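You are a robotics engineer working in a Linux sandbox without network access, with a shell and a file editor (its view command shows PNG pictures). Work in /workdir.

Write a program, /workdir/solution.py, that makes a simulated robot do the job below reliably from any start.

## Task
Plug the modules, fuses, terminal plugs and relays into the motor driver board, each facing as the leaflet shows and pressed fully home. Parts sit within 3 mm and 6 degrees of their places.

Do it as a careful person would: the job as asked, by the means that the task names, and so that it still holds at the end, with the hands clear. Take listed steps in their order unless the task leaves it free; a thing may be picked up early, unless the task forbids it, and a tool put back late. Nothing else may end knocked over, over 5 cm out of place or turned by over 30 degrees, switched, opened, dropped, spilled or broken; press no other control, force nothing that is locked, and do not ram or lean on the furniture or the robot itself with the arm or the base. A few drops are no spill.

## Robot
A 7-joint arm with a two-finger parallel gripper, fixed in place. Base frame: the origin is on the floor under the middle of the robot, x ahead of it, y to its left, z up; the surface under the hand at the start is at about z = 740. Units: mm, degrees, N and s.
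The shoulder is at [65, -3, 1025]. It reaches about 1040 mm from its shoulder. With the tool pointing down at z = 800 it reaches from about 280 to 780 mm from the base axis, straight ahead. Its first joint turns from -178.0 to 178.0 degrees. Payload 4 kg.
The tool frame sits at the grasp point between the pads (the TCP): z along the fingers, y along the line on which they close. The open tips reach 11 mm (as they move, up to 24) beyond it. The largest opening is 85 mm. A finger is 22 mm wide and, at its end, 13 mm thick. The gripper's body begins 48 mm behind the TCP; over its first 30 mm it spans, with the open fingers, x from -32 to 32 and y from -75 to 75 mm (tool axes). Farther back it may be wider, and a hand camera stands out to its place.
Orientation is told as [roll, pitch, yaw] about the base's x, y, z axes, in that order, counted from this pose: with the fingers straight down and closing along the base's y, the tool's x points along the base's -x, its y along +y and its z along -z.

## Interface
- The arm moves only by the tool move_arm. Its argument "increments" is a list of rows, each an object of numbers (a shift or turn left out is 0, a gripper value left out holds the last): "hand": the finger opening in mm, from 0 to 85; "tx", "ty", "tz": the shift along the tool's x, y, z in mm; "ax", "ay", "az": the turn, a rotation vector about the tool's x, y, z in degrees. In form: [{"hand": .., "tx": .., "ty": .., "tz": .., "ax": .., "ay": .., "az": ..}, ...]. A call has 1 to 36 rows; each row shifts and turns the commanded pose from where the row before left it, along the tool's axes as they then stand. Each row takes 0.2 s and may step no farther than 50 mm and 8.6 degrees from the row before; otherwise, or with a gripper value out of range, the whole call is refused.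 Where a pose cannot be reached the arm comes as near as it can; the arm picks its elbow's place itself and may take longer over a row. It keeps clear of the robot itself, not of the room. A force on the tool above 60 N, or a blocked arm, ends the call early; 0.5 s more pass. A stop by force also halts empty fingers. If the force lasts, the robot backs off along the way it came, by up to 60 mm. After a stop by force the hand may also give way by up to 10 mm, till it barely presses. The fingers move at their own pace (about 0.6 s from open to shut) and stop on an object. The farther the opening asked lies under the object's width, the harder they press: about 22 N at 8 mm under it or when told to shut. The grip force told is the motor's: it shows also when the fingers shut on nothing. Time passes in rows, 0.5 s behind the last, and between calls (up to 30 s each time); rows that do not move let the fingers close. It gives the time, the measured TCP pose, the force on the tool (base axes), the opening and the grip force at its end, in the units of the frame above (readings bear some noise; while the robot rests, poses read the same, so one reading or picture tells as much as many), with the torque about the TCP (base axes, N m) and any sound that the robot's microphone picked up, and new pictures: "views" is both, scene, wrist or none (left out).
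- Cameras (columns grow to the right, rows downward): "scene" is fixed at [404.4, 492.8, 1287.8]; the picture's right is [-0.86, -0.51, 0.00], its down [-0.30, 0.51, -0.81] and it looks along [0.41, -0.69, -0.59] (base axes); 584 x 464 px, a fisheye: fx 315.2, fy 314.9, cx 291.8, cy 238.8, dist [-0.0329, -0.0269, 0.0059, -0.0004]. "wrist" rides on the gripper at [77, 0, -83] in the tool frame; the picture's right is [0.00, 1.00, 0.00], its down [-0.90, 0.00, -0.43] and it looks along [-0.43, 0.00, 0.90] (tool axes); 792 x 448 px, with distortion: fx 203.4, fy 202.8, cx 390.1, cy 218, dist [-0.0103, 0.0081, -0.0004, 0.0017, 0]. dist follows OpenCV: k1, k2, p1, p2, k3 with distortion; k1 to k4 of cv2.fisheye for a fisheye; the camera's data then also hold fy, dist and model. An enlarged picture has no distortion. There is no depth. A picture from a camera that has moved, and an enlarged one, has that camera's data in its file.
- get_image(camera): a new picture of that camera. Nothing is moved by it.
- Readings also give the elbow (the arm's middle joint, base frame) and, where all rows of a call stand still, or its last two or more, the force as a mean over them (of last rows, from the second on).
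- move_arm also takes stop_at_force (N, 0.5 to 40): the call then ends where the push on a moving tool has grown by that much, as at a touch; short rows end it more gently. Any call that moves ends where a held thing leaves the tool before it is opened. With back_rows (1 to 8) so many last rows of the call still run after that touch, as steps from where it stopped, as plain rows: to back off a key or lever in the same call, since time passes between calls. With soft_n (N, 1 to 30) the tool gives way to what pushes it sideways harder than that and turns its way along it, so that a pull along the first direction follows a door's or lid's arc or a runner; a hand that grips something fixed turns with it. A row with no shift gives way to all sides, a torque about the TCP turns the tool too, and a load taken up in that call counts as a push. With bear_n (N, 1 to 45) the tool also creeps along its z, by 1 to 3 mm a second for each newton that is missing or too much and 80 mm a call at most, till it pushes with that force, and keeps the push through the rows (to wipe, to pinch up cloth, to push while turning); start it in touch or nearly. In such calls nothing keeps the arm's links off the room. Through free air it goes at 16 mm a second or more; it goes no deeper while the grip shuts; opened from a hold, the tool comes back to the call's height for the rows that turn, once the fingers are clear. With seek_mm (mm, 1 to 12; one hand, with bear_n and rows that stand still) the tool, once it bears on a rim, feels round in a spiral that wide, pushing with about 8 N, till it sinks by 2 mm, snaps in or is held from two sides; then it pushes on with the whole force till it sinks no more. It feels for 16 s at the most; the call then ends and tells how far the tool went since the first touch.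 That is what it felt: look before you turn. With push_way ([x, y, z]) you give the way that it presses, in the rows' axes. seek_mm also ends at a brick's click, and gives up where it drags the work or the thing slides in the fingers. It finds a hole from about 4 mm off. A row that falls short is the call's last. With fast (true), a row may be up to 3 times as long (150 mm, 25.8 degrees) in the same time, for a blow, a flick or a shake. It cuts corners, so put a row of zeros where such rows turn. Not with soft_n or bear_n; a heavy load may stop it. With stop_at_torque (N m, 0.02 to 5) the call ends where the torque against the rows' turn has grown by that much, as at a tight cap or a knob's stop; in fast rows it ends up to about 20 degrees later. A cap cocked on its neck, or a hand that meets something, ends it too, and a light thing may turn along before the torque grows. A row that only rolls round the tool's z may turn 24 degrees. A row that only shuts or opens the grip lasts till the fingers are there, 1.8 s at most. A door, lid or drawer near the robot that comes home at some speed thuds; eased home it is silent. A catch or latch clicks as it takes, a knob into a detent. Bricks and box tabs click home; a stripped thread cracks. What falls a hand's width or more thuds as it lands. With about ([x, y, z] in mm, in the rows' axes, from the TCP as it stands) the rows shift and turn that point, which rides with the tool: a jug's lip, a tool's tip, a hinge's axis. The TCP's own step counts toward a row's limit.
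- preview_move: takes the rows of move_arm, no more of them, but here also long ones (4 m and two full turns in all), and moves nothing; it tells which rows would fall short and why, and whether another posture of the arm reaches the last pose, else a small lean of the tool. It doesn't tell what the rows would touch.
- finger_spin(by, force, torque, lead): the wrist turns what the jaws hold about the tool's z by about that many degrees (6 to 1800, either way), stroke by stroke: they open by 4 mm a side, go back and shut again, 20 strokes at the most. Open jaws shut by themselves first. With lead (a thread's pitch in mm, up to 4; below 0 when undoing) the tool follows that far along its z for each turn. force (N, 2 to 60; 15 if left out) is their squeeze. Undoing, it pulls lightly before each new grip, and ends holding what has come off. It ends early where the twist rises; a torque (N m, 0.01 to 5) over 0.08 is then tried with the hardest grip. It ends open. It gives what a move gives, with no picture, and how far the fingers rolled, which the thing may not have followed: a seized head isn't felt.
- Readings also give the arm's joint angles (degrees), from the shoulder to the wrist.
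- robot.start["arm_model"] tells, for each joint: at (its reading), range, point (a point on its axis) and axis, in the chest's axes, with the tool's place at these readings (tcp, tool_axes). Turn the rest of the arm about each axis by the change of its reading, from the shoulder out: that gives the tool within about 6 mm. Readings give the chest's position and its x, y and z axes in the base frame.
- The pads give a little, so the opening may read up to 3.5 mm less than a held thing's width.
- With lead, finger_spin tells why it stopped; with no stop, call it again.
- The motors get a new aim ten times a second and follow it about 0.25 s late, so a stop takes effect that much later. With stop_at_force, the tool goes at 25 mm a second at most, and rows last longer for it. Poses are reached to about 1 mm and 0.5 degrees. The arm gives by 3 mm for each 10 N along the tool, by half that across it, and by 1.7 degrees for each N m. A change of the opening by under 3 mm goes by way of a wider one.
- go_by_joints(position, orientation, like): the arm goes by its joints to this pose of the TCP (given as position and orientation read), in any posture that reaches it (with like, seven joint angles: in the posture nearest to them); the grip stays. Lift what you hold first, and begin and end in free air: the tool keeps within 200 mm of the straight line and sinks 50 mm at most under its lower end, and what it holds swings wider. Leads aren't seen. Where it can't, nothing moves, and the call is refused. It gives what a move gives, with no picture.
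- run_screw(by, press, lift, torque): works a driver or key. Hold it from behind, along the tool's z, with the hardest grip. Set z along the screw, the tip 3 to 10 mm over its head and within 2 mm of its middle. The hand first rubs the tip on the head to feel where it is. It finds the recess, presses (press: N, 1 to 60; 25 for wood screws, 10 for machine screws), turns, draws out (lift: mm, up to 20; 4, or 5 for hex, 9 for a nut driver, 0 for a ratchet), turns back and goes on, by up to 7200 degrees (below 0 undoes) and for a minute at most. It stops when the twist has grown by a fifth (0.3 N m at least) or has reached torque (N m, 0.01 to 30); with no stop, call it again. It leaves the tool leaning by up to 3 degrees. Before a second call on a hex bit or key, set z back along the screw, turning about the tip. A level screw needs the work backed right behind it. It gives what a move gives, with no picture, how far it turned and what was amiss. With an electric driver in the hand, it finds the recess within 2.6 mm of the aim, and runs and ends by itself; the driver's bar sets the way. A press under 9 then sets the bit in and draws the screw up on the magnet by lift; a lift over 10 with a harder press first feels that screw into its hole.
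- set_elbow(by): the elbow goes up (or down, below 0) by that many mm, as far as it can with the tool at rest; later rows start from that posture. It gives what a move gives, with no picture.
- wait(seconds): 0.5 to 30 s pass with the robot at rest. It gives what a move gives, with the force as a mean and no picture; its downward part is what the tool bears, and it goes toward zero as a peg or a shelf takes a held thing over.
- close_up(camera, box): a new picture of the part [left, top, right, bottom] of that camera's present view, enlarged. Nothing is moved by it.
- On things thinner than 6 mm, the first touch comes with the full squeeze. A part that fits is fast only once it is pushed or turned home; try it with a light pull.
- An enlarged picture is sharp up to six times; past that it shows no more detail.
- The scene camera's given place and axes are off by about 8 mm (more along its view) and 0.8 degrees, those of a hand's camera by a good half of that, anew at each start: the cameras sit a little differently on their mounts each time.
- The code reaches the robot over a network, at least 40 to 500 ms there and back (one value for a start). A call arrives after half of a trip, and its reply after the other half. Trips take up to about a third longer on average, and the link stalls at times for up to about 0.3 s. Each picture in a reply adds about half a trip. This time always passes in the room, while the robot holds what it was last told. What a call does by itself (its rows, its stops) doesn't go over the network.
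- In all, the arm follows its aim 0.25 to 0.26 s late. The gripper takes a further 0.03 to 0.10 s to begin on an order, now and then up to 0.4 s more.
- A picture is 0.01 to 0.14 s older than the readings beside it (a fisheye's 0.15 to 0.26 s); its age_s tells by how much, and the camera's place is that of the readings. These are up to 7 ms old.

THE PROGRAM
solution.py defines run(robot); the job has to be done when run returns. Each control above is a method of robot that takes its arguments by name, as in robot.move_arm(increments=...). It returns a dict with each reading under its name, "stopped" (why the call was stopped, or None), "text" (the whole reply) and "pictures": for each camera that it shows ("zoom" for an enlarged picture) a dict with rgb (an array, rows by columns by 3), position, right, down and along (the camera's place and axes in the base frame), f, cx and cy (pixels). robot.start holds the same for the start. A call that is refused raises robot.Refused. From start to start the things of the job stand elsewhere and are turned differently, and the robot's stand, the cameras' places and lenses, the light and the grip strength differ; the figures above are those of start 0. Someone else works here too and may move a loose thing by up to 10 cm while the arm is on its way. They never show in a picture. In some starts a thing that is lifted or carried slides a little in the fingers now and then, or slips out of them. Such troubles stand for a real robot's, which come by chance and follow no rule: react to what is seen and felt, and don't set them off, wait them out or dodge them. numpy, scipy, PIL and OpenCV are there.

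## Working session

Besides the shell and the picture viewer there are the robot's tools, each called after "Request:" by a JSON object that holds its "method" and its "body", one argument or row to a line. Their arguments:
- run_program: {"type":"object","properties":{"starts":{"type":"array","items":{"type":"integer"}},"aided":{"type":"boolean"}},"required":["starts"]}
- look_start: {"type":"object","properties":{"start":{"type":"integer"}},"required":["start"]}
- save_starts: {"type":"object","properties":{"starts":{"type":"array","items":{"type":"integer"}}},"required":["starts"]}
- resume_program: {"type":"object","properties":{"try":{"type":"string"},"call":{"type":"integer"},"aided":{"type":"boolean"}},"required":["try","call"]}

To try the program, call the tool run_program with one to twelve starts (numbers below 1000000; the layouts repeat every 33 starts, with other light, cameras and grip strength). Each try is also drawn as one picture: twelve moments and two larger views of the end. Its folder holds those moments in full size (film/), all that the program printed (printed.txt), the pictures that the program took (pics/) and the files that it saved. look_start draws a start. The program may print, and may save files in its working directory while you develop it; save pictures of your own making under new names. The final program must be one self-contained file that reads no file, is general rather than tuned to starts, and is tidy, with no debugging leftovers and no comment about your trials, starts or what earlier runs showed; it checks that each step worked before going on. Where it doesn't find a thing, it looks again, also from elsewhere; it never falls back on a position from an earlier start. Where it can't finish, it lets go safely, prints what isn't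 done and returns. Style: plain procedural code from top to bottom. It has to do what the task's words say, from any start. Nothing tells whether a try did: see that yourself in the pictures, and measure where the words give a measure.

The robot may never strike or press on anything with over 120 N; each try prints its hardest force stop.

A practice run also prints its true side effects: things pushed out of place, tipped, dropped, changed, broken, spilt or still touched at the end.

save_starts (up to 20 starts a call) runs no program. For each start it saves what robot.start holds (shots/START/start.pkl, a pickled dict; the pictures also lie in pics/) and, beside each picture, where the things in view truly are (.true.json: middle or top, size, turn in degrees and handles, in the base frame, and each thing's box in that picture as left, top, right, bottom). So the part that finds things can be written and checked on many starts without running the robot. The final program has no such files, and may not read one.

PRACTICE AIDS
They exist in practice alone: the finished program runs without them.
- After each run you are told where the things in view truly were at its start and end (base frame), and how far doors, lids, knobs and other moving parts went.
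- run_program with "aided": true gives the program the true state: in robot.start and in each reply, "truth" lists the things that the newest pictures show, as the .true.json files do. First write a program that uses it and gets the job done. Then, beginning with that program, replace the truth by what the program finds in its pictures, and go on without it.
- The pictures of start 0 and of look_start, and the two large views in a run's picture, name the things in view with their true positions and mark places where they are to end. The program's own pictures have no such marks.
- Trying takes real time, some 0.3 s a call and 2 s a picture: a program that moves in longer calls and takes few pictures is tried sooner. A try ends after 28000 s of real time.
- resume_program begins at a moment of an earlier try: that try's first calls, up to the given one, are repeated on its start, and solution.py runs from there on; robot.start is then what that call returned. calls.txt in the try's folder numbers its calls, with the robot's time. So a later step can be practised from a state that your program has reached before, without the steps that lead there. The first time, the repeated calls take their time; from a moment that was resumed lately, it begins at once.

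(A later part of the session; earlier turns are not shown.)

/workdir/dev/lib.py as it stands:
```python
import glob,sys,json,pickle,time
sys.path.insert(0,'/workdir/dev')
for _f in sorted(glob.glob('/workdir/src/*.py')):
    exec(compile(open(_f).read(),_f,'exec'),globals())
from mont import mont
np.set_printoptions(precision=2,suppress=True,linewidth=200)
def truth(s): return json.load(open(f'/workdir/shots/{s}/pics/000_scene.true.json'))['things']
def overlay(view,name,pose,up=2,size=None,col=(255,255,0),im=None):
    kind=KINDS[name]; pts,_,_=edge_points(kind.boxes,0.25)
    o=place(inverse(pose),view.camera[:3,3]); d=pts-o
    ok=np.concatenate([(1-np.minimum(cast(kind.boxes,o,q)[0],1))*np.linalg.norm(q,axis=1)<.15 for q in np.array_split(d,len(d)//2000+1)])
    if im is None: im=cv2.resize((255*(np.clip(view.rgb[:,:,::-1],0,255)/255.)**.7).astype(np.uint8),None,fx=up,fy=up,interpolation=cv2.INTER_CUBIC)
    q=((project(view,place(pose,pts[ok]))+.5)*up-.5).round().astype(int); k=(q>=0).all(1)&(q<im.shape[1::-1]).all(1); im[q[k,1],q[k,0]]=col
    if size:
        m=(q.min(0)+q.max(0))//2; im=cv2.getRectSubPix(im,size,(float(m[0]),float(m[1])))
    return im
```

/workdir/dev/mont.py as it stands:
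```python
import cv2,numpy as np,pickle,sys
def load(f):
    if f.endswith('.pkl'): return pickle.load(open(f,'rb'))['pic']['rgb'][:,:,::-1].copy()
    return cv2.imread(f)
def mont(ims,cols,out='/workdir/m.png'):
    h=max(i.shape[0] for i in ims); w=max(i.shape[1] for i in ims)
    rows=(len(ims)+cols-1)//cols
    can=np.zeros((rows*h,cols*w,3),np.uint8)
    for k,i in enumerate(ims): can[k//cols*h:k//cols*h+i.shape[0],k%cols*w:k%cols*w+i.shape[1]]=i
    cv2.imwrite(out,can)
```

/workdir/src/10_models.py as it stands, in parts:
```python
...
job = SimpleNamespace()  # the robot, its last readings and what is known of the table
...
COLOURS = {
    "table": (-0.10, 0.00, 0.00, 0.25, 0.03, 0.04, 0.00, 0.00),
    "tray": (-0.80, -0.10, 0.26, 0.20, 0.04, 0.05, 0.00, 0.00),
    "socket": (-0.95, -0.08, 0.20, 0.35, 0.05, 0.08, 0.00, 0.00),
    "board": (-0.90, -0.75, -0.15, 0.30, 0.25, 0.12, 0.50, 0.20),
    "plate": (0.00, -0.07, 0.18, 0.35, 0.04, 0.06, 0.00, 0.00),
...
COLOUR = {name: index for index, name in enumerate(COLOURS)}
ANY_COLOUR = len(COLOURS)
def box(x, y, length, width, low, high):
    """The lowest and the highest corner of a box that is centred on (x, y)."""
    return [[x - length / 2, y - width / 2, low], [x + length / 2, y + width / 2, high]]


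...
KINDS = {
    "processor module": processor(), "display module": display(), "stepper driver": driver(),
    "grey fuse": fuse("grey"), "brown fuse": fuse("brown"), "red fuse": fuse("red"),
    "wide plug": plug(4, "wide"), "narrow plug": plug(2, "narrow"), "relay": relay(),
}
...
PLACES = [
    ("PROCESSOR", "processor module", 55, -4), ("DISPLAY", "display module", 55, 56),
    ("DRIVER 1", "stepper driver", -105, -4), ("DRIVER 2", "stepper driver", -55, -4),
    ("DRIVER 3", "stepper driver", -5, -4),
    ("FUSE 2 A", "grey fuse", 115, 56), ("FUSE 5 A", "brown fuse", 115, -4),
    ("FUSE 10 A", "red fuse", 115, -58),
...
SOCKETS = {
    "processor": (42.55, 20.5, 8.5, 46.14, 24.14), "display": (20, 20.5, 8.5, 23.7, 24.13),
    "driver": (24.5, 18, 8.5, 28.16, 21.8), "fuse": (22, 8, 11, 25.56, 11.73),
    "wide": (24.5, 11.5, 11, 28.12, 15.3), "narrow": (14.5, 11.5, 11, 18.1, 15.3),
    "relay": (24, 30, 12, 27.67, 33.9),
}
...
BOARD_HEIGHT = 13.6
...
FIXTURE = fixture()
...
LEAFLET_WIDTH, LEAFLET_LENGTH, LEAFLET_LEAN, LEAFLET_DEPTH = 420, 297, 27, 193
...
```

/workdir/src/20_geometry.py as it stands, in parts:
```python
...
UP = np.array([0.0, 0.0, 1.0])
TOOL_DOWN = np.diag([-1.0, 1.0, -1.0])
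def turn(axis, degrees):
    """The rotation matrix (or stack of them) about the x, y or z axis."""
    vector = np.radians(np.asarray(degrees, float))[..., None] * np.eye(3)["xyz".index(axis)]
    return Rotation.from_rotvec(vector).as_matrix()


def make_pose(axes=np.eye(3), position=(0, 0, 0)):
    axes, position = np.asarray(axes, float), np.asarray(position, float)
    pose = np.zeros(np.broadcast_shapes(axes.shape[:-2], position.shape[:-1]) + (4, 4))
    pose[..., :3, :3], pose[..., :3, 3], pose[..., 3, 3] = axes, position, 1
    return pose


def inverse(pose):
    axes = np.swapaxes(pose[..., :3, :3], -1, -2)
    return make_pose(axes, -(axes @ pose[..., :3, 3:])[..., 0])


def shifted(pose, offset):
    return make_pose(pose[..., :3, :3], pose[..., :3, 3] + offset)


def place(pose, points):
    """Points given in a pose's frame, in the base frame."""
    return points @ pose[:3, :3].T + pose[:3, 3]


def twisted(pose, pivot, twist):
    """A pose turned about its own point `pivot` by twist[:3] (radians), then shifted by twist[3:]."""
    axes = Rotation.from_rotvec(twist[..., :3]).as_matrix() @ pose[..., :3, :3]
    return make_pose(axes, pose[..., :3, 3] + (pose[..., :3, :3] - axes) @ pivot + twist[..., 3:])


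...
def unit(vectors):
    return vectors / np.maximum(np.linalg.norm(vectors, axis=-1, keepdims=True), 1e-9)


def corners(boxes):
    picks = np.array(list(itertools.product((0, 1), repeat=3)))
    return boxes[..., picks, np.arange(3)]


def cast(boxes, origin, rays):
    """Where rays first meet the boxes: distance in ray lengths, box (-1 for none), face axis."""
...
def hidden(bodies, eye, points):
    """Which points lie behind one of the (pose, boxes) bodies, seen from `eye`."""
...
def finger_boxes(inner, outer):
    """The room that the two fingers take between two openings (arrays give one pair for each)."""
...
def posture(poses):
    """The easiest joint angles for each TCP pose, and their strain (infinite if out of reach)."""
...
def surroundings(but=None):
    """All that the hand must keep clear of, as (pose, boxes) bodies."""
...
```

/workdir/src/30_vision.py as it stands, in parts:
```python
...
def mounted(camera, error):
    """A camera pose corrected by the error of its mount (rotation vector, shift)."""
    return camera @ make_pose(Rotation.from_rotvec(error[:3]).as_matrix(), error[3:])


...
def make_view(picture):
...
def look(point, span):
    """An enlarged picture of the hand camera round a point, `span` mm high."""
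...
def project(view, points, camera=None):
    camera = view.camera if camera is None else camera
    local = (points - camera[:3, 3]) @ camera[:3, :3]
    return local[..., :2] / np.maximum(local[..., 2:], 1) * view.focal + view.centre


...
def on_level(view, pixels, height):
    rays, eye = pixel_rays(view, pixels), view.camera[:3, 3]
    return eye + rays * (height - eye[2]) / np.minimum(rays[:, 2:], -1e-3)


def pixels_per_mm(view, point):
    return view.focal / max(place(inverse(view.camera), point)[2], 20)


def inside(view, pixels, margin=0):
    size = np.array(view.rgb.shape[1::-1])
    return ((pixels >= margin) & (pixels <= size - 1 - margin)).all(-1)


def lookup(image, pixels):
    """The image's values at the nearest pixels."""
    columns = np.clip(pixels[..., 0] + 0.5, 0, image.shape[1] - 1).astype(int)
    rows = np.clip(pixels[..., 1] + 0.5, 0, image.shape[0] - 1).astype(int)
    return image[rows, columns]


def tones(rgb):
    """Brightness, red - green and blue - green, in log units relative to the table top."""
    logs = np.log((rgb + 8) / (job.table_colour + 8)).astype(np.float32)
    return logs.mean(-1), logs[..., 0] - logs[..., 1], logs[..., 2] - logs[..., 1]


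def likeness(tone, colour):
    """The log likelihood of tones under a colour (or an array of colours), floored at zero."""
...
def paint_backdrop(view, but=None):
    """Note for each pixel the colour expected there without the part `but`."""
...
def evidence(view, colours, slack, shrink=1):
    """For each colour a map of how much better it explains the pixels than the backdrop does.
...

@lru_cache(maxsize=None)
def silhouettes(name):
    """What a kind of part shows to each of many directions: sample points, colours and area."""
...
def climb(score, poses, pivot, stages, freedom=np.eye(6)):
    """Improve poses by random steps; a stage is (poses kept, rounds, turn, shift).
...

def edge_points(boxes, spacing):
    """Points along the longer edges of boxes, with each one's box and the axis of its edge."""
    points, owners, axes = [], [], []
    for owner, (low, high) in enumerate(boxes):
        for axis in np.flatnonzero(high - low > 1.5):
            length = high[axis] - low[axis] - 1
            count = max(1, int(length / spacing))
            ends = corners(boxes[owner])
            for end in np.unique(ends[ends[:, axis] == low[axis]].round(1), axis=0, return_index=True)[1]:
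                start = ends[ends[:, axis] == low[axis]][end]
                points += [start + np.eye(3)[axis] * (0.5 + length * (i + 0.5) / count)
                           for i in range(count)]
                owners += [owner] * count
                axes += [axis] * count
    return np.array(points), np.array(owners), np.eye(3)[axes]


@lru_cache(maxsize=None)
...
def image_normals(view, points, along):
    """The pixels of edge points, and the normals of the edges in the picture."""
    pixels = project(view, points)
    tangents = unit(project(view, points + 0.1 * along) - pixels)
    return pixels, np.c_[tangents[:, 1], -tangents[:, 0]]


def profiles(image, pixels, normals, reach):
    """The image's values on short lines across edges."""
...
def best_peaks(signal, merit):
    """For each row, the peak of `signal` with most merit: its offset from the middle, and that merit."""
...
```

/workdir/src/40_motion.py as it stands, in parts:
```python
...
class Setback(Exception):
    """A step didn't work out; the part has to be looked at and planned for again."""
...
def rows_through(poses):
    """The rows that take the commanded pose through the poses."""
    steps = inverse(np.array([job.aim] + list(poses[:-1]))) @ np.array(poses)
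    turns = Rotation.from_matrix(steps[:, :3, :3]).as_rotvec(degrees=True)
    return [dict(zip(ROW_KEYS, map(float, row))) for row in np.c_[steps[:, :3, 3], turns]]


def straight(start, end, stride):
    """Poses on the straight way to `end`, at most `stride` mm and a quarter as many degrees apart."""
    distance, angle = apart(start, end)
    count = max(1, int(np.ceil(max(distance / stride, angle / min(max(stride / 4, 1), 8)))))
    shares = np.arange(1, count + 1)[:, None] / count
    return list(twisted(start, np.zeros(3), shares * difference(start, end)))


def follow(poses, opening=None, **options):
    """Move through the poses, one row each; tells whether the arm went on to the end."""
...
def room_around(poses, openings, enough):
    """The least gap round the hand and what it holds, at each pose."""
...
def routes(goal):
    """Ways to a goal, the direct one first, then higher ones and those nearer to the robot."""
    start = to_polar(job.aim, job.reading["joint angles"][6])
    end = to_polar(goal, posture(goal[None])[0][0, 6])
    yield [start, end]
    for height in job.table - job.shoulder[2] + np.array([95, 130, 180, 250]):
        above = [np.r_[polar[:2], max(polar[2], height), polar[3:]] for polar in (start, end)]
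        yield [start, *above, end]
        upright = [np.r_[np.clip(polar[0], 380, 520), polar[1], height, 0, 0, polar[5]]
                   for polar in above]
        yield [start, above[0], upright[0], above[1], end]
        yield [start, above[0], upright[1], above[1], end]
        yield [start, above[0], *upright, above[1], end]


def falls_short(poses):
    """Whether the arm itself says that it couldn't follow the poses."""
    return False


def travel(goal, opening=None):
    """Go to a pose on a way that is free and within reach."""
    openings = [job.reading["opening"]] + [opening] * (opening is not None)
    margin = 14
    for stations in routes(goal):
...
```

View /workdir/m.png

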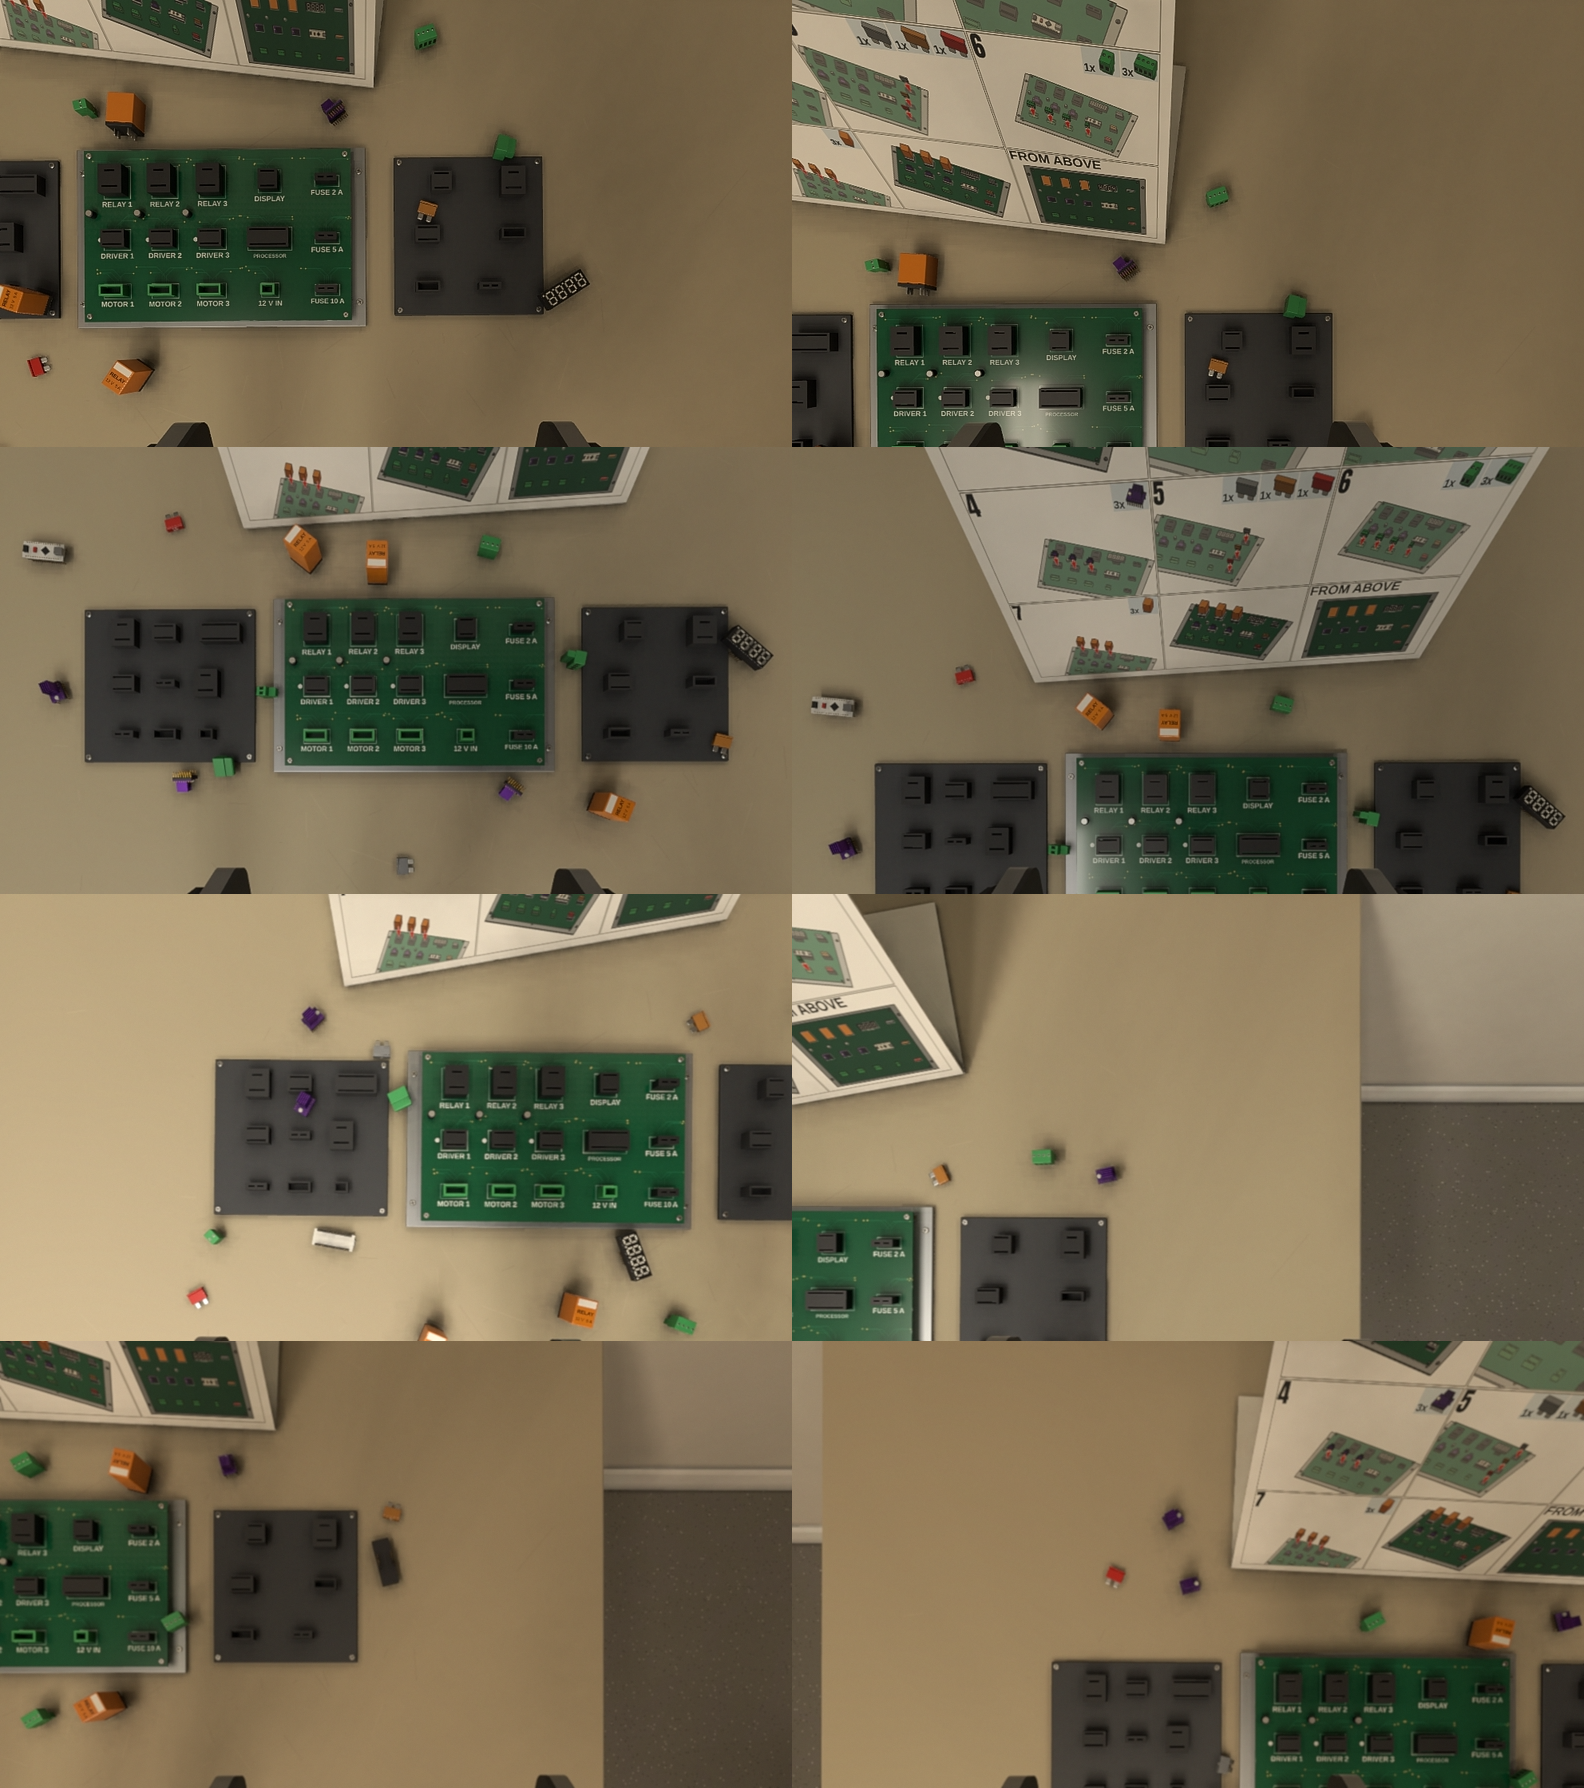

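```bash
cd /workdir; export OMP_NUM_THREADS=1
python3 - <<'E'
import re
s=open('src/40_motion.py').read()
s=s.replace('''    """Whether the arm itself says that it couldn't follow the poses."""
    return False
''','''    """Whether the arm itself says that it couldn't follow the poses."""
    picks = np.unique(np.linspace(0, len(poses) - 1, 36).round().astype(int))
    try:
        reply = job.robot.preview_move(increments=rows_through([poses[pick] for pick in picks]))
    except job.robot.Refused:
        return True
    return "would fall short" in reply
''')
open('src/40_motion.py','w').write(s)
s=open('src/30_vision.py').read()
a=s.index('def edge_points'); b=s.index('@lru_cache(maxsize=None)\ndef part_edges')
s=s[:a]+'''def edge_points(boxes, spacing):
    """Points along the longer edges of boxes, with each one's box and the direction of its edge."""
    points, owners, directions = [], [], []
    for owner, (low, high) in enumerate(boxes):
        for axis in np.flatnonzero(high - low > 1.5):
            length = high[axis] - low[axis] - 1
            count = max(1, int(length / spacing))
            values = [[a, b] if b - a > 0.1 else [b] for a, b in zip(low, high)]
            values[axis] = low[axis] + 0.5 + length * (np.arange(count) + 0.5) / count
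            for point in itertools.product(*values):
                points.append(point)
                owners.append(owner)
                directions.append(np.eye(3)[axis])
    return np.array(points), np.array(owners), np.array(directions)


'''+s[b:]
open('src/30_vision.py','w').write(s)
E
cat > src/50_find.py <<'E'


# ---------------------------------------------------------------------------------------------
# Finding the board, the leaflet and the parts
# ---------------------------------------------------------------------------------------------

ON_TABLE = np.diag([0.0, 0, 1, 1, 1, 0])  # the twists that keep a thing flat on the table
PART_COLOURS = sorted({COLOUR[kind.colour] for kind in KINDS.values()})


def aimed(axes, point, distance):
    """Tool poses with these axes in which the camera looks at a point from a distance."""
    eyes = point - distance * (axes @ job.mount[:3, 2])
    return make_pose(axes, eyes - axes @ job.mount[:3, 3])


def survey():
    """Pictures of the whole table from high above."""
    views = []
    side = 1 if job.tool[1, 3] > 0 else -1
    follow(straight(job.aim, shifted(job.aim, max(job.table + 345 - job.aim[2, 3], 0) * UP), 30))
    for x, y, pitch in ((480, 390, 25), (480, 0, 25), (480, -390, 25),
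                        (800, -390, 50), (800, 0, 45), (800, 390, 50)):
        point = np.array([x, 60 + side * y, job.table])
        axes = turn("z", 180) @ turn("y", pitch) @ TOOL_DOWN
        travel(aimed(axes, point, 450 / np.cos(np.radians(pitch - 25))), 85)
        views.append(look(point, 500))
    return views


def commonest_colour(views):
    """The colour that most of the pictures' pixels have."""
    pixels = np.vstack([view.rgb[::6, ::6].reshape(-1, 3) for view in views])
    logs = np.log(pixels + 8)
    hues = logs[:, [0, 2]] - logs[:, [1]]
    alike = np.ones(len(pixels), bool)
    for radius in (0.15, 0.08, 0.05):
        alike = np.linalg.norm(hues - np.median(hues[alike], axis=0), axis=1) < radius
    return np.median(pixels[alike], axis=0)


def grid(length, width, spacing):
    """Points that fill a rectangle round the origin."""
    xs, ys = (np.linspace(-size / 2, size / 2, int(size / spacing) + 2) for size in (length, width))
    return np.array([(x, y, 0) for x in xs for y in ys])


def rim(length, width, spacing):
    return edge_points(np.array([box(0, 0, length, width, 0, 0)]), spacing)[0]


def fit_standing(marks, views, height):
    """The pose of a large thing from marks: its points, a colour, +1 if they have it or -1 if not."""
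    layers = []
    for view in views:
        tone = tones(cv2.resize(view.rgb, None, fx=0.5, fy=0.5, interpolation=cv2.INTER_AREA))
        table = likeness(tone, COLOUR["table"])
        lens = np.diag([view.focal / 2, view.focal / 2, 1])
        lens[:2, 2] = (view.centre + 0.5) / 2 + 0.5
        for points, colour, sign in marks:
            values = 2 - table if colour is None else likeness(tone, COLOUR[colour]) - table - 1
            values = cv2.GaussianBlur(np.clip(values, -1, 1), (0, 0), 1)
            layers.append((lens @ inverse(view.camera)[:3], points, np.pad(sign * values, 1)))

    def score(poses):
        total = np.zeros(len(poses))
        for projection, points, values in layers:
            matrix = projection @ poses
            image = np.swapaxes(matrix[:, :, :3] @ points.T + matrix[:, :, 3:], 1, 2)
            total += lookup(values, image[..., :2] / np.maximum(image[..., 2:], 1)).sum(1)
        return total

    positions = job.random.uniform([380, -350, height], [950, 450, height], (2500, 3))
    poses = make_pose(turn("z", job.random.uniform(0, 360, len(positions))), positions)
    stages = [(60, 5, 10, 40), (20, 10, 4, 12), (6, 15, 1, 3)]
    best = climb(score, poses, np.zeros(3), stages, ON_TABLE)[0][:2]
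    both_ways = np.r_[best, best @ make_pose(turn("z", 180))]
    return climb(score, both_ways, np.zeros(3), [(4, 15, 1, 3)], ON_TABLE)[0][0]


def find_board(views):
    marks = [(np.r_[grid(260, 160, 30), rim(274, 174, 15)], "board", 1),
             (rim(286, 186, 15), "board", -1)]
    for low, high in FIXTURE.boxes[:2]:
        centre, (length, width, _) = np.r_[(low + high)[:2] / 2, high[2]], high - low
        marks += [(centre + rim(length - 10, width - 10, 20), "tray", 1),
                  (centre + rim(length + 10, width + 10, 20), "tray", -1)]
    return fit_standing(marks, views, job.table + BOARD_HEIGHT)


def find_leaflet(views):
    sheet = make_pose(turn("x", 90 - LEAFLET_LEAN)) @ make_pose(position=[0, LEAFLET_LENGTH / 2, 0])
    inner, outer = (rim(LEAFLET_WIDTH + grow, LEAFLET_LENGTH + grow, 10) for grow in (-8, 14))
    face = grid(LEAFLET_WIDTH - 30, LEAFLET_LENGTH - 30, 45)
    marks = [(place(sheet, inner[inner[:, 1] < 60]), "white", 1), (place(sheet, face), None, 1),
             (place(sheet, outer[outer[:, 1] < 60]), None, -1)]
    return fit_standing(marks, views, job.table)


@lru_cache(maxsize=None)
def printed_outlines():
    """Points on the outlines that are printed round the sockets, and the lines' directions."""
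    boxes = [box(x, y, *SOCKETS[KINDS[name].socket][3:], 0, 0) for _, name, x, y in PLACES]
    points, _, along = edge_points(np.array(boxes), 2.5)
    return points, along


def outlines_in_view(view, board):
    points = place(board, printed_outlines()[0])
    sockets = FIXTURE.boxes[-len(PLACES):] + [[-0.6, -0.6, 0], [0.6, 0.6, 0]]
    blockers = [(board, sockets), (view.tool, finger_boxes(view.opening, view.opening))]
    return inside(view, project(view, points), 10) & ~hidden(blockers, view.camera[:3, 3], points)


def apparent_board(view):
    """The board's pose as this one view shows it."""
    red = np.log(view.rgb[..., 0] + 20)
    lines = np.minimum(cv2.morphologyEx(red, cv2.MORPH_TOPHAT, np.ones((7, 7), np.uint8)), 0.6)
    lines = cv2.GaussianBlur(lines, (0, 0), 1.8) - cv2.GaussianBlur(lines, (0, 0), 6)
    points = printed_outlines()[0][outlines_in_view(view, job.board)][::2]

    def score(poses):
        world = points @ np.swapaxes(poses[:, :3, :3], 1, 2) + poses[:, None, :3, 3]
        return lookup(lines, project(view, world)).sum(1)

    twists = job.random.normal(size=(8000, 6)) * [0, 0, 0.01, 7, 7, 7]
    return climb(score, twisted(job.board, np.zeros(3), twists), np.zeros(3),
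                 [(60, 8, 0.5, 2), (10, 20, 0.3, 0.7)])[0][0]


def match_outlines(view, board, reach):
    """The outline points that show in a view, their pixels and the lines' normals there."""
    seen = outlines_in_view(view, board)
    points, along = (values[seen] for values in printed_outlines())
    pixels, normals = image_normals(view, place(board, points), along @ board[:3, :3].T)
    lines = profiles(np.ascontiguousarray(view.rgb[..., 0]), pixels, normals, reach + 3)
    offsets, merit = best_peaks(lines[:, 3:-3], lines[:, 3:-3] - (lines[:, 6:] + lines[:, :-6]) / 2)
    clear = merit > 8
    return points[clear], (pixels + offsets[:, None] * normals)[clear], normals[clear]


def calibrate(views, boards, height=None):
    """Fit the camera's mount and the board's pose to the print; gives the share that agrees.

    `boards` is where the board seems to be in each view, `height` its height if that is known.
    """
    def board_pose(values):
        return twisted(job.board, np.zeros(3), np.r_[0, 0, values[6:10]])

    def misses(values, matches):
        jitters = values[10:].reshape(-1, 3)
        errors = []
        for view, jitter, (points, pixels, normals) in zip(views, jitters, matches):
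            camera = shifted(mounted(view.told, values[:6]), jitter)
            seen = project(view, place(board_pose(values), points), camera)
            errors.append(((seen - pixels) * normals).sum(1))
        return errors

    def residuals(values, matches):
        off_level = 0 if height is None else board_pose(values)[2, 3] - height
        errors = np.concatenate(misses(values, matches))
        return np.r_[errors / (1 + (errors / tolerance) ** 2) ** 0.25, 6 * values[10:], 9 * off_level]

    values = np.r_[job.mount_error, np.zeros(4 + 3 * len(views))]
    for reach, tolerance in ((4, 2.0), (3, 0.6), (3, 0.4)):
        matches = [match_outlines(view, board, reach) for view, board in zip(views, boards)]
        scales = np.r_[[0.01] * 3, [1] * 3, 0.01, np.ones(len(values) - 7)]
        values = least_squares(residuals, values, x_scale=scales, args=(matches,), max_nfev=25).x
        for view in views:
            view.camera = mounted(view.told, values[:6])
        boards = [shifted(board_pose(values), -jitter) for jitter in values[10:].reshape(-1, 3)]
    shares = [np.mean(abs(errors) < 1) for errors in misses(values, matches)]
    job.mount_error, job.board = values[:6], board_pose(values)
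    job.table = job.board[2, 3] - BOARD_HEIGHT
    return np.array(shares)


def view_poses(point, distance, but=None):
    """Free poses from which the camera sees a point, their directions of view and their costs."""
    bearing = np.degrees(np.arctan2(*(point - job.shoulder)[1::-1]))
    yaw, pitch, roll = np.array(list(itertools.product(
        range(-135, 136, 15), (-15, 0, 15, 30, 45, 60, 75), (-40, -20, 0, 20, 40))), float).T
    axes = turn("z", bearing + 180 + yaw) @ turn("y", pitch) @ turn("x", roll) @ TOOL_DOWN
    poses = aimed(axes, point, distance)
    directions = axes @ job.mount[:3, 2]
    angles, strain = posture(poses)
    lowest = place_many(poses, corners(finger_boxes(85, 85)).reshape(-1, 3))[..., 2].min(1)
    usable = np.isfinite(strain) & (directions[:, 2] < -0.55) & (lowest > job.table + 52)
    usable[usable] = room_around(poses[usable], [85], 20) > 14
    poses, directions, angles, strain = (values[usable] for values in (poses, directions, angles, strain))
    costs = strain + abs(angles - job.reading["joint angles"]).max(1) / 60
    for body_pose, boxes in surroundings(but)[1:]:
        for aside in np.r_[np.eye(3), -np.eye(3)[:2]] * 7:
            origin = place(inverse(body_pose), point + aside)
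            if not ((origin > boxes[:, 0]) & (origin < boxes[:, 1])).all(1).any():
                costs += 0.7 * (cast(boxes, origin, -directions @ body_pose[:3, :3])[0] < distance)
    return poses, directions, costs


def place_many(poses, points):
    return points @ np.swapaxes(poses[:, :3, :3], 1, 2) + poses[:, None, :3, 3]


def look_anew(point, span, earlier, but=None, distance=190, wish=None):
    """A view of a point from another direction than the earlier ones, if possible along `wish`."""
    poses, directions, costs = (np.concatenate(values) for values in zip(
        view_poses(point, distance, but), view_poses(point, distance + 70, but)))
    costs += 1.5 * (np.linalg.norm((poses @ job.mount)[:, :3, 3] - point, axis=1) > distance + 30)
    for view in earlier:
        cosines = directions @ unit(point - view.camera[:3, 3])
        costs += np.maximum(58 - np.degrees(np.arccos(np.clip(cosines, -1, 1))), 0) / 8
    if wish is not None:
        costs -= 4 * directions @ wish
    for choice in np.argsort(costs)[:40:5]:
        try:
            travel(poses[choice], 85)
        except Setback:
            continue
        return look(point, span)
    raise Setback("it can't be seen from near by")


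def board_views(round_):
    """Views of the board from all round."""
    views = []
    for x, yaw, pitch in ((-50, 80, -5), (-50, 110, 55), (50, 170, 50), (0, 190, 0),
                          (50, 250, 55), (50, 280, -5)):
        point = place(job.board, np.array([x, -10.0, 0]))
        axes = turn("z", yaw + 12 * round_) @ turn("y", pitch + 6 * round_) @ TOOL_DOWN
        try:
            travel(aimed(axes, point, 215))
        except Setback:
            continue
        views.append(look(point, 150))
    return views


def sightings(views):
    """Patches in the views that no known thing explains: their place and their colours' areas."""
    found = []
    for view in views:
        paint_backdrop(view)
        scale = pixels_per_mm(view, on_level(view, np.array([[396.0, 224.0]]), job.table)[0])
        maps = evidence(view, PART_COLOURS, 2.5 * scale)
        stack = np.array([maps[colour] for colour in PART_COLOURS])
        mask = cv2.GaussianBlur(stack.max(0), (0, 0), 1.6 * scale) > 1.0
        count, labels = cv2.connectedComponents(mask.astype(np.uint8))
        for label in range(1, count):
            rows, columns = np.nonzero(labels == label)
            centre = np.array([[columns.mean(), rows.mean()]])
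            point = on_level(view, centre, job.table + 9)[0]
            cell = pixels_per_mm(view, point) ** -2
            radius = np.linalg.norm((point - job.shoulder)[:2])
            if 25 < len(rows) * cell < 3500 and 150 < radius < 950 and on_table(point):
                values = stack[:, rows, columns]
                areas = ((values > values.max(0) - 0.3) & (values > 1)).sum(1) * cell
                found.append((point, areas))
    spots = []
    for point, areas in sorted(found, key=lambda patch: -patch[1].sum()):
        near = [spot for spot in spots if np.linalg.norm(spot.points[0] - point) < 24]
        if near:
            near[0].points.append(point)
            near[0].areas = near[0].areas + areas
        else:
            spots.append(SimpleNamespace(points=[point], areas=areas))
    for spot in spots:
        spot.point = np.mean(spot.points, axis=0)
        pixels = [project(view, spot.point) for view in views]
        chances = sum(inside(view, pixel, 4) and lookup(view.backdrop, pixel) != ANY_COLOUR
                      for view, pixel in zip(views, pixels))
        spot.areas = dict(zip(PART_COLOURS, spot.areas / max(chances, 1)))
    return spots


def on_table(point):
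    """Whether a point lies on the stretch of the table round the board."""
    x, y, _ = place(inverse(job.board), point)
    return abs(x) < 590 and -400 < y < 420
E
cat > dev/t2.py <<'E'
from lib import *
job.random=np.random.default_rng(0); job.reading=dict(opening=85); job.mount_error=np.zeros(6); job.shoulder=np.array([60.,0,1025])
def V(f):
    d=pickle.load(open(f,'rb')); job.tool=make_pose(Rotation.from_euler('xyz',d['ori'],degrees=True).as_matrix()@TOOL_DOWN,d['pos']); v=make_view(d['pic']); return v
ims=[]
for s in (4,7,9,12):
    job.table=740; job.loose=[]; job.fitted=[]
    vs=[V(f'runs/005_start{s}/s{i}.pkl') for i in range(6)]
    job.table_colour=commonest_colour(vs); t0=time.time()
    job.board=find_board(vs); t1=time.time(); job.leaflet=find_leaflet(vs)
    T=truth(s); yaw=lambda p: np.degrees(np.arctan2(p[1,0],p[0,0]))
    print(s,job.table_colour,job.board[:3,3],yaw(job.board),'leaf',place(job.leaflet,np.array([0,96.5,0])),yaw(job.leaflet),T[-1]['centre'],T[-1]['yaw'],t1-t0,time.time()-t1)
    for sp in sightings(vs):
        d=[np.linalg.norm(sp.point[:2]-t['centre'][:2]) for t in T]; t=T[np.argmin(d)]
        print('  ',sp.point[:2].round(),len(sp.points),{list(COLOURS)[c]:int(a) for c,a in sp.areas.items() if a>5},(t['name'],round(min(d))) if min(d)<25 else '---')
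    im=vs[4].rgb[:,:,::-1].astype(np.uint8).copy(); e=cv2.morphologyEx(vs[4].backdrop,cv2.MORPH_GRADIENT,np.ones((2,2)))>0; im[e]=(255,255,0); ims.append(im)
mont(ims,2)
job.mount_error=np.zeros(6); job.table=740; job.board=make_pose(turn('z',-90.6),[568,-21,753.6])
vs=[V(f'runs/004_start3/b{i:02d}.pkl') for i in (0,5,10,15,20,24)]
t0=time.time(); B=[apparent_board(v) for v in vs]; print([b[:3,3] for b in B],time.time()-t0)
print(calibrate(vs,B),np.degrees(job.mount_error[:3]),job.mount_error[3:],job.board[:3,3],time.time()-t0)
E
python3 dev/t2.py
```

```text
4 [117.14  99.    70.81] [569.76 179.52 753.6 ] -89.84737778776261 leaf [855.56 214.95 740.  ] -97.33599387316356 [845.0, 208.0, 873.0] -97.0 1.4640817642211914 0.6840989589691162
   [515. 372.] 3 {'black': 382, 'white': 250, 'orange': 411, 'brown': 502, 'grey': 153} ('plug-in relay', 18)
   [701. 279.] 4 {'black': 214, 'white': 11, 'orange': 1070, 'brown': 1184, 'grey': 65} ('plug-in relay', 12)
   [418. 272.] 2 {'black': 10, 'white': 110, 'orange': 743, 'brown': 844} ('plug-in relay', 11)
   [577. 533.] 1 {'black': 18, 'white': 12, 'grey': 1136} ---
   [598. -45.] 8 {'black': 262, 'white': 200, 'orange': 110, 'brown': 298, 'grey': 120, 'green': 80} ('brown blade fuse', 8)
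   [536. 435.] 1 {'grey': 1056} ---
   [573. 363.] 2 {'black': 171, 'white': 174, 'grey': 334} ---
   [574.  -6.] 3 {'black': 62, 'white': 153, 'grey': 61} ---
   [ 511. -180.] 4 {'black': 746, 'white': 303, 'grey': 485} ('display module', 9)
   [ 657. -111.] 2 {'black': 76, 'white': 41, 'grey': 41, 'green': 181} ('wide terminal plug', 17)
   [782. -40.] 6 {'white': 132, 'green': 458} ---
   [576.  30.] 5 {'black': 83, 'white': 175, 'grey': 198, 'green': 105} ---
   [560. 333.] 3 {'white': 258, 'grey': 226, 'green': 28} ---
   [ 652. -128.] 4 {'black': 58, 'grey': 12, 'green': 261} ('wide terminal plug', 4)
   [766. 322.] 1 {'white': 338} ---
   [594. 446.] 2 {'black': 15, 'white': 259, 'grey': 333} ('grey blade fuse', 6)
   [774. -13.] 1 {'white': 89} ---
   [671. 454.] 2 {'green': 358} ('wide terminal plug', 11)
   [704.  60.] 6 {'black': 97, 'grey': 9, 'purple': 176} ('stepper driver', 9)
   [484. 482.] 1 {'white': 24, 'grey': 372} ---
   [799. 488.] 2 {'black': 18, 'white': 13, 'grey': 39, 'purple': 242} ('stepper driver', 12)
   [429. 379.] 2 {'white': 47, 'red': 217, 'grey': 37} ('red blade fuse', 7)
   [380. 478.] 1 {'black': 28, 'white': 32, 'grey': 107, 'purple': 152} ('stepper driver', 9)
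   [538.  38.] 2 {'black': 22, 'green': 51} ---
   [556. 247.] 1 {'black': 11, 'grey': 63} ---
   [707. 324.] 4 {'green': 223} ---
   [634.  38.] 4 {'black': 72, 'white': 5, 'grey': 14, 'green': 21} ---
   [735.  77.] 1 {'white': 214, 'grey': 40} ---
   [529. 328.] 1 {'green': 50} ---
   [497.  45.] 1 {'black': 53} ---
   [648. -13.] 3 {'black': 16, 'white': 7, 'grey': 17} ---
   [ 634. -157.] 3 {'black': 43, 'grey': 7} ---
   [511. 249.] 1 {'black': 11, 'white': 11, 'grey': 16} ---
   [776. 401.] 1 {'white': 54} ---
   [ 572. -133.] 6 {'black': 51} ---
   [561.  86.] 4 {'black': 18, 'grey': 23} ---
   [647. 362.] 3 {'white': 11, 'grey': 30} ---
   [519. -62.] 3 {'black': 21, 'grey': 19} ---
   [627. 328.] 1 {'green': 22} ---
   [553. 289.] 2 {'black': 13, 'grey': 15} ---
   [557. 309.] 1 {'black': 8, 'grey': 10} ---
   [ 517. -111.] 3 {'black': 27} ---
   [568. 113.] 2 {'green': 17} ---
   [349. 243.] 1 {'grey': 29} ---
   [487. -10.] 2 {'white': 14, 'grey': 24} ---
   [604.  45.] 1 {'black': 10} ---
   [471.  52.] 1 {'white': 9, 'grey': 9} ---
   [625. 118.] 2 {'black': 8, 'grey': 6, 'green': 8} ---
   [524.  -7.] 2 {'grey': 15} ---
   [647. 541.] 1 {'white': 5, 'grey': 17} ---
   [576. -61.] 1 {'black': 7} ('brown blade fuse', 21)
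   [650. 390.] 1 {'black': 7} ---
   [638. -67.] 2 {'black': 12} ---
   [604. 135.] 1 {'white': 5} ---
   [650. 421.] 1 {'black': 9, 'grey': 11} ---
   [586. 271.] 1 {'white': 5} ---
   [511. -47.] 1 {'black': 6} ---
   [650. 473.] 1 {'black': 10} ---
   [553. 404.] 1 {'black': 5} ---
7 [123.31 108.28  82.46] [566.1  -28.46 753.6 ] -89.94457412357424 leaf [852.2  -45.98 740.  ] -86.54809143569975 [365.0, -16.0, 742.0] -178.0 0.9864284992218018 0.6219944953918457
   [ 555. -126.] 1 {'black': 42, 'white': 318, 'grey': 480} ---
   [542.  96.] 1 {'white': 298, 'grey': 372} ---
   [696.  17.] 4 {'black': 23, 'white': 59, 'orange': 588, 'brown': 616} ('plug-in relay', 9)
   [695.  -3.] 2 {'white': 23, 'orange': 399, 'brown': 393} ('plug-in relay', 19)
   [709.  89.] 6 {'black': 20, 'white': 61, 'orange': 931, 'brown': 957} ('plug-in relay', 7)
   [ 612. -372.] 6 {'black': 862, 'white': 242, 'grey': 500} ('display module', 14)
   [ 431. -237.] 2 {'white': 94, 'orange': 617, 'brown': 695} ('plug-in relay', 8)
   [712. 378.] 4 {'black': 40, 'white': 687, 'grey': 469} ('processor module', 3)
   [530. 323.] 1 {'grey': 264} ---
   [366. -17.] 3 {'white': 260, 'grey': 269} ('grey blade fuse', 2)
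   [ 503. -362.] 3 {'black': 116, 'white': 54, 'orange': 142, 'brown': 302, 'grey': 100} ('brown blade fuse', 5)
   [ 713. -111.] 6 {'green': 458} ('wide terminal plug', 6)
   [ 593. -205.] 4 {'black': 93, 'green': 335} ('wide terminal plug', 10)
   [478. 177.] 2 {'black': 52, 'green': 451} ('wide terminal plug', 4)
   [558. 366.] 4 {'black': 26, 'white': 42, 'grey': 80, 'purple': 227} ('stepper driver', 1)
   [ 449. -132.] 4 {'black': 27, 'brown': 57, 'grey': 14, 'purple': 171} ('stepper driver', 1)
   [ 590. -340.] 4 {'black': 109} ---
   [521. 158.] 1 {'black': 68} ---
   [459. 222.] 3 {'black': 11, 'white': 8, 'brown': 60, 'grey': 29, 'purple': 119} ('stepper driver', 3)
   [557. 131.] 4 {'black': 10, 'green': 222} ('narrow terminal plug', 4)
   [743. 236.] 4 {'orange': 5, 'red': 210} ('red blade fuse', 7)
   [486. 323.] 2 {'white': 28, 'grey': 126} ---
   [349. 159.] 1 {'black': 109} ---
   [519. 459.] 1 {'black': 108} ---
   [ 351. -143.] 1 {'black': 94} ---
   [349. 457.] 1 {'black': 182} ---
   [ 521. -315.] 2 {'black': 50} ---
   [676.  10.] 1 {'brown': 17} ('plug-in relay', 11)
   [ 634. -271.] 4 {'black': 52} ---
   [ 580. -250.] 1 {'black': 30} ---
   [482. 279.] 1 {'grey': 52} ---
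   [485. 152.] 2 {'white': 20, 'grey': 47} ---
   [ 522. -250.] 2 {'black': 28} ---
   [643. 329.] 4 {'white': 12, 'grey': 43} ---
   [ 646. -340.] 1 {'black': 18} ---
   [641. 161.] 6 {'black': 33, 'white': 13, 'grey': 30} ---
   [ 486. -220.] 1 {'white': 11, 'grey': 22} ---
   [599.  88.] 1 {'grey': 5} ---
   [ 609. -137.] 1 {'white': 5, 'grey': 10} ---
   [ 644. -218.] 3 {'black': 13, 'white': 7, 'grey': 17} ---
   [544.  39.] 1 {'grey': 5} ---
   [604. -77.] 1 {'grey': 5} ---
   [620. -37.] 2 {'black': 12} ---
   [ 755. -115.] 1 {'white': 26, 'grey': 10} ---
   [ 643. -367.] 3 {'grey': 14} ---
   [ 556. -336.] 1 {'black': 8} ---
   [587. 193.] 1 {'black': 5} ---
9 [170.5  150.34 113.63] [559.55 123.36 753.6 ] -90.23523016132303 leaf [862.3  159.42 740.  ] -79.63646568240455 [862.0, 160.0, 873.0] -80.0 1.0276310443878174 0.7700915336608887
   [ 494. -188.] 2 {'black': 901, 'white': 156, 'orange': 770, 'brown': 794, 'grey': 119} ('plug-in relay', 8)
   [437.  36.] 3 {'black': 541, 'white': 420, 'grey': 631} ('display module', 4)
   [596. 290.] 3 {'black': 83, 'white': 95, 'grey': 114, 'green': 345} ('wide terminal plug', 9)
   [563. -60.] 1 {'black': 93, 'white': 89, 'grey': 30} ---
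   [449. 358.] 2 {'white': 619, 'grey': 562} ('processor module', 5)
   [530. 317.] 1 {'grey': 312} ---
   [380. 101.] 3 {'black': 34, 'white': 78, 'orange': 230, 'brown': 416, 'grey': 30} ('plug-in relay', 4)
   [526. 399.] 1 {'grey': 307} ---
   [591. -69.] 1 {'black': 115, 'white': 68, 'grey': 18} ---
   [346. 257.] 2 {'black': 7, 'white': 107, 'orange': 177, 'brown': 348, 'grey': 59} ('plug-in relay', 3)
   [552.  77.] 1 {'grey': 96} ---
   [649. 306.] 4 {'white': 206, 'grey': 217} ('grey blade fuse', 14)
   [600. 392.] 5 {'black': 77, 'white': 10, 'grey': 20, 'purple': 309} ('stepper driver', 3)
   [547. 239.] 1 {'white': 36, 'grey': 98} ---
   [689. 386.] 4 {'black': 21, 'white': 19, 'grey': 48, 'purple': 271} ('stepper driver', 4)
   [ 711. -156.] 4 {'green': 368} ('wide terminal plug', 3)
   [567. 480.] 1 {'grey': 208} ---
   [360. -15.] 3 {'green': 282} ('wide terminal plug', 8)
   [578. -14.] 1 {'black': 65} ---
   [689. -41.] 6 {'orange': 88, 'brown': 221} ('brown blade fuse', 8)
   [604. 189.] 2 {'white': 5, 'grey': 99} ---
   [ 691. -224.] 4 {'black': 16, 'white': 16, 'grey': 34, 'purple': 247} ('stepper driver', 6)
   [550. -15.] 1 {'black': 56} ---
   [383. 504.] 1 {'white': 74, 'red': 162, 'grey': 51} ('red blade fuse', 5)
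   [818. -79.] 2 {'white': 65} ---
   [476. 424.] 1 {'grey': 208} ---
   [ 563. -103.] 3 {'black': 46} ---
   [529. 456.] 1 {'grey': 80} ---
   [478. 311.] 1 {'white': 15, 'grey': 58} ---
   [ 621. -114.] 5 {'black': 51} ---
   [ 630. -202.] 8 {'black': 95, 'white': 6, 'grey': 21} ---
   [451. 488.] 1 {'green': 121} ('narrow terminal plug', 6)
   [481. 483.] 1 {'white': 29, 'grey': 67} ---
   [478. -68.] 3 {'white': 16, 'grey': 38} ---
   [638. 482.] 2 {'white': 22, 'grey': 50} ---
   [603. 242.] 2 {'white': 8, 'grey': 28} ---
   [638. -67.] 4 {'white': 8, 'grey': 25} ---
   [ 565. -194.] 4 {'black': 39} ---
   [597.  79.] 1 {'white': 6} ---
   [535. 188.] 1 {'white': 9, 'grey': 9} ---
   [543.  20.] 1 {} ---
   [ 638. -217.] 1 {'grey': 8} ---
   [489. 144.] 1 {'white': 10, 'grey': 11} ---
   [ 501. -103.] 4 {'black': 41} ---
   [613. 115.] 1 {'black': 6} ---
   [642. 370.] 1 {'grey': 6} ---
   [580. 212.] 1 {} ---
   [476. 345.] 1 {'grey': 10} ---
12 [135.72 113.08  80.47] [560.49  78.19 753.6 ] -90.00419546130415 leaf [840.52  28.96 740.  ] -92.80877738499534 [535.0, 245.0, 744.0] 167.0 0.9558749198913574 0.6147885322570801
   [679. -36.] 8 {'black': 59, 'white': 73, 'orange': 929, 'brown': 1023} ('plug-in relay', 3)
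   [473. 257.] 2 {'black': 170, 'white': 23, 'orange': 918, 'brown': 1143, 'grey': 73} ('plug-in relay', 3)
   [427.   3.] 3 {'black': 5, 'white': 83, 'orange': 720, 'brown': 813} ('plug-in relay', 7)
   [540. 426.] 2 {'white': 220, 'grey': 1179} ---
   [ 586. -296.] 4 {'black': 929, 'grey': 389} ('display module', 7)
   [ 601. -220.] 3 {'black': 602, 'grey': 21} ---
   [390. 344.] 2 {'black': 10, 'white': 771, 'grey': 512} ('processor module', 5)
   [533. -44.] 1 {'white': 75, 'grey': 112} ---
   [ 565. -122.] 4 {'black': 85, 'white': 33, 'grey': 69} ---
   [534. -73.] 2 {'black': 81, 'grey': 8, 'green': 132} ('wide terminal plug', 11)
   [690.  90.] 6 {'green': 413} ('wide terminal plug', 5)
   [531. 249.] 4 {'black': 11, 'white': 132, 'grey': 293} ('grey blade fuse', 5)
   [802. 308.] 4 {'black': 40, 'white': 14, 'grey': 42, 'purple': 276} ('stepper driver', 6)
   [ 691. -125.] 6 {'black': 58, 'white': 9, 'grey': 29, 'purple': 246} ('stepper driver', 7)
   [416.  79.] 3 {'green': 309} ('wide terminal plug', 6)
   [729. 289.] 4 {'black': 34, 'white': 17, 'grey': 47, 'purple': 239} ('stepper driver', 5)
   [519. -75.] 3 {'black': 9, 'green': 192} ('wide terminal plug', 4)
   [ 598. -113.] 1 {'white': 10, 'grey': 44} ---
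   [ 639. -302.] 4 {'orange': 80, 'brown': 189} ('brown blade fuse', 12)
   [ 639. -110.] 3 {'black': 26, 'white': 18, 'grey': 20} ---
   [585. -64.] 2 {'black': 48, 'grey': 12} ---
   [ 508. -207.] 3 {'black': 263} ---
   [739. 368.] 4 {'white': 8, 'orange': 15, 'brown': 6, 'red': 218} ('red blade fuse', 6)
   [ 638. -239.] 2 {'black': 86, 'grey': 19} ---
   [ 545. -229.] 1 {'black': 61} ---
   [ 512. -137.] 6 {'black': 290} ---
   [ 568. -240.] 3 {'black': 77} ---
   [593. 138.] 1 {'white': 19, 'grey': 25} ---
   [ 615. -138.] 2 {'black': 58} ---
   [ 539. -260.] 1 {'black': 12, 'white': 8, 'grey': 18} ---
   [ 624. -252.] 3 {'black': 88} ---
   [555. 189.] 1 {'grey': 34} ---
   [548.  94.] 2 {'white': 16, 'grey': 19} ---
   [ 622. -167.] 3 {'black': 98} ---
   [ 569. -150.] 4 {'black': 130} ---
   [423. 204.] 2 {'green': 128} ('narrow terminal plug', 4)
   [ 344. -140.] 1 {'black': 42} ---
   [593. 192.] 1 {'white': 10, 'grey': 10} ---
   [ 481. -263.] 1 {'white': 10, 'grey': 27} ---
   [345. 460.] 1 {'black': 67} ---
   [ 481. -106.] 2 {'black': 21, 'grey': 17} ---
   [633. 259.] 6 {'black': 23, 'white': 10, 'grey': 42} ---
   [ 639. -263.] 1 {'grey': 11} ---
   [342. 160.] 1 {'black': 62} ---
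   [512. 459.] 1 {'black': 30} ---
   [ 545. -141.] 1 {'black': 14} ---
   [ 509. -158.] 2 {'black': 44} ---
   [621. 270.] 2 {'black': 18} ---
   [572. 389.] 1 {'black': 11} ---
   [510. 387.] 1 {'black': 19} ---
   [ 599. -155.] 1 {'black': 9} ---
   [477. 306.] 1 {'grey': 17} ---
   [582. 109.] 1 {'white': 5} ---
   [643. -63.] 1 {} ---
   [511. 296.] 1 {'black': 10} ---
[array([567.3 , -27.68, 760.05]), array([567.31, -27.43, 757.2 ]), array([564.47, -23.  , 759.47]), array([564.64, -22.87, 759.08]), array([565.26, -24.14, 759.86]), array([564.46, -24.96, 759.53])] 1.7856152057647705
[1. 1. 1. 1. 1. 1.] [-0.06  0.18 -0.01] [-1.18 -3.65  6.06] [565.1  -24.78 753.03] 2.7010769844055176
```

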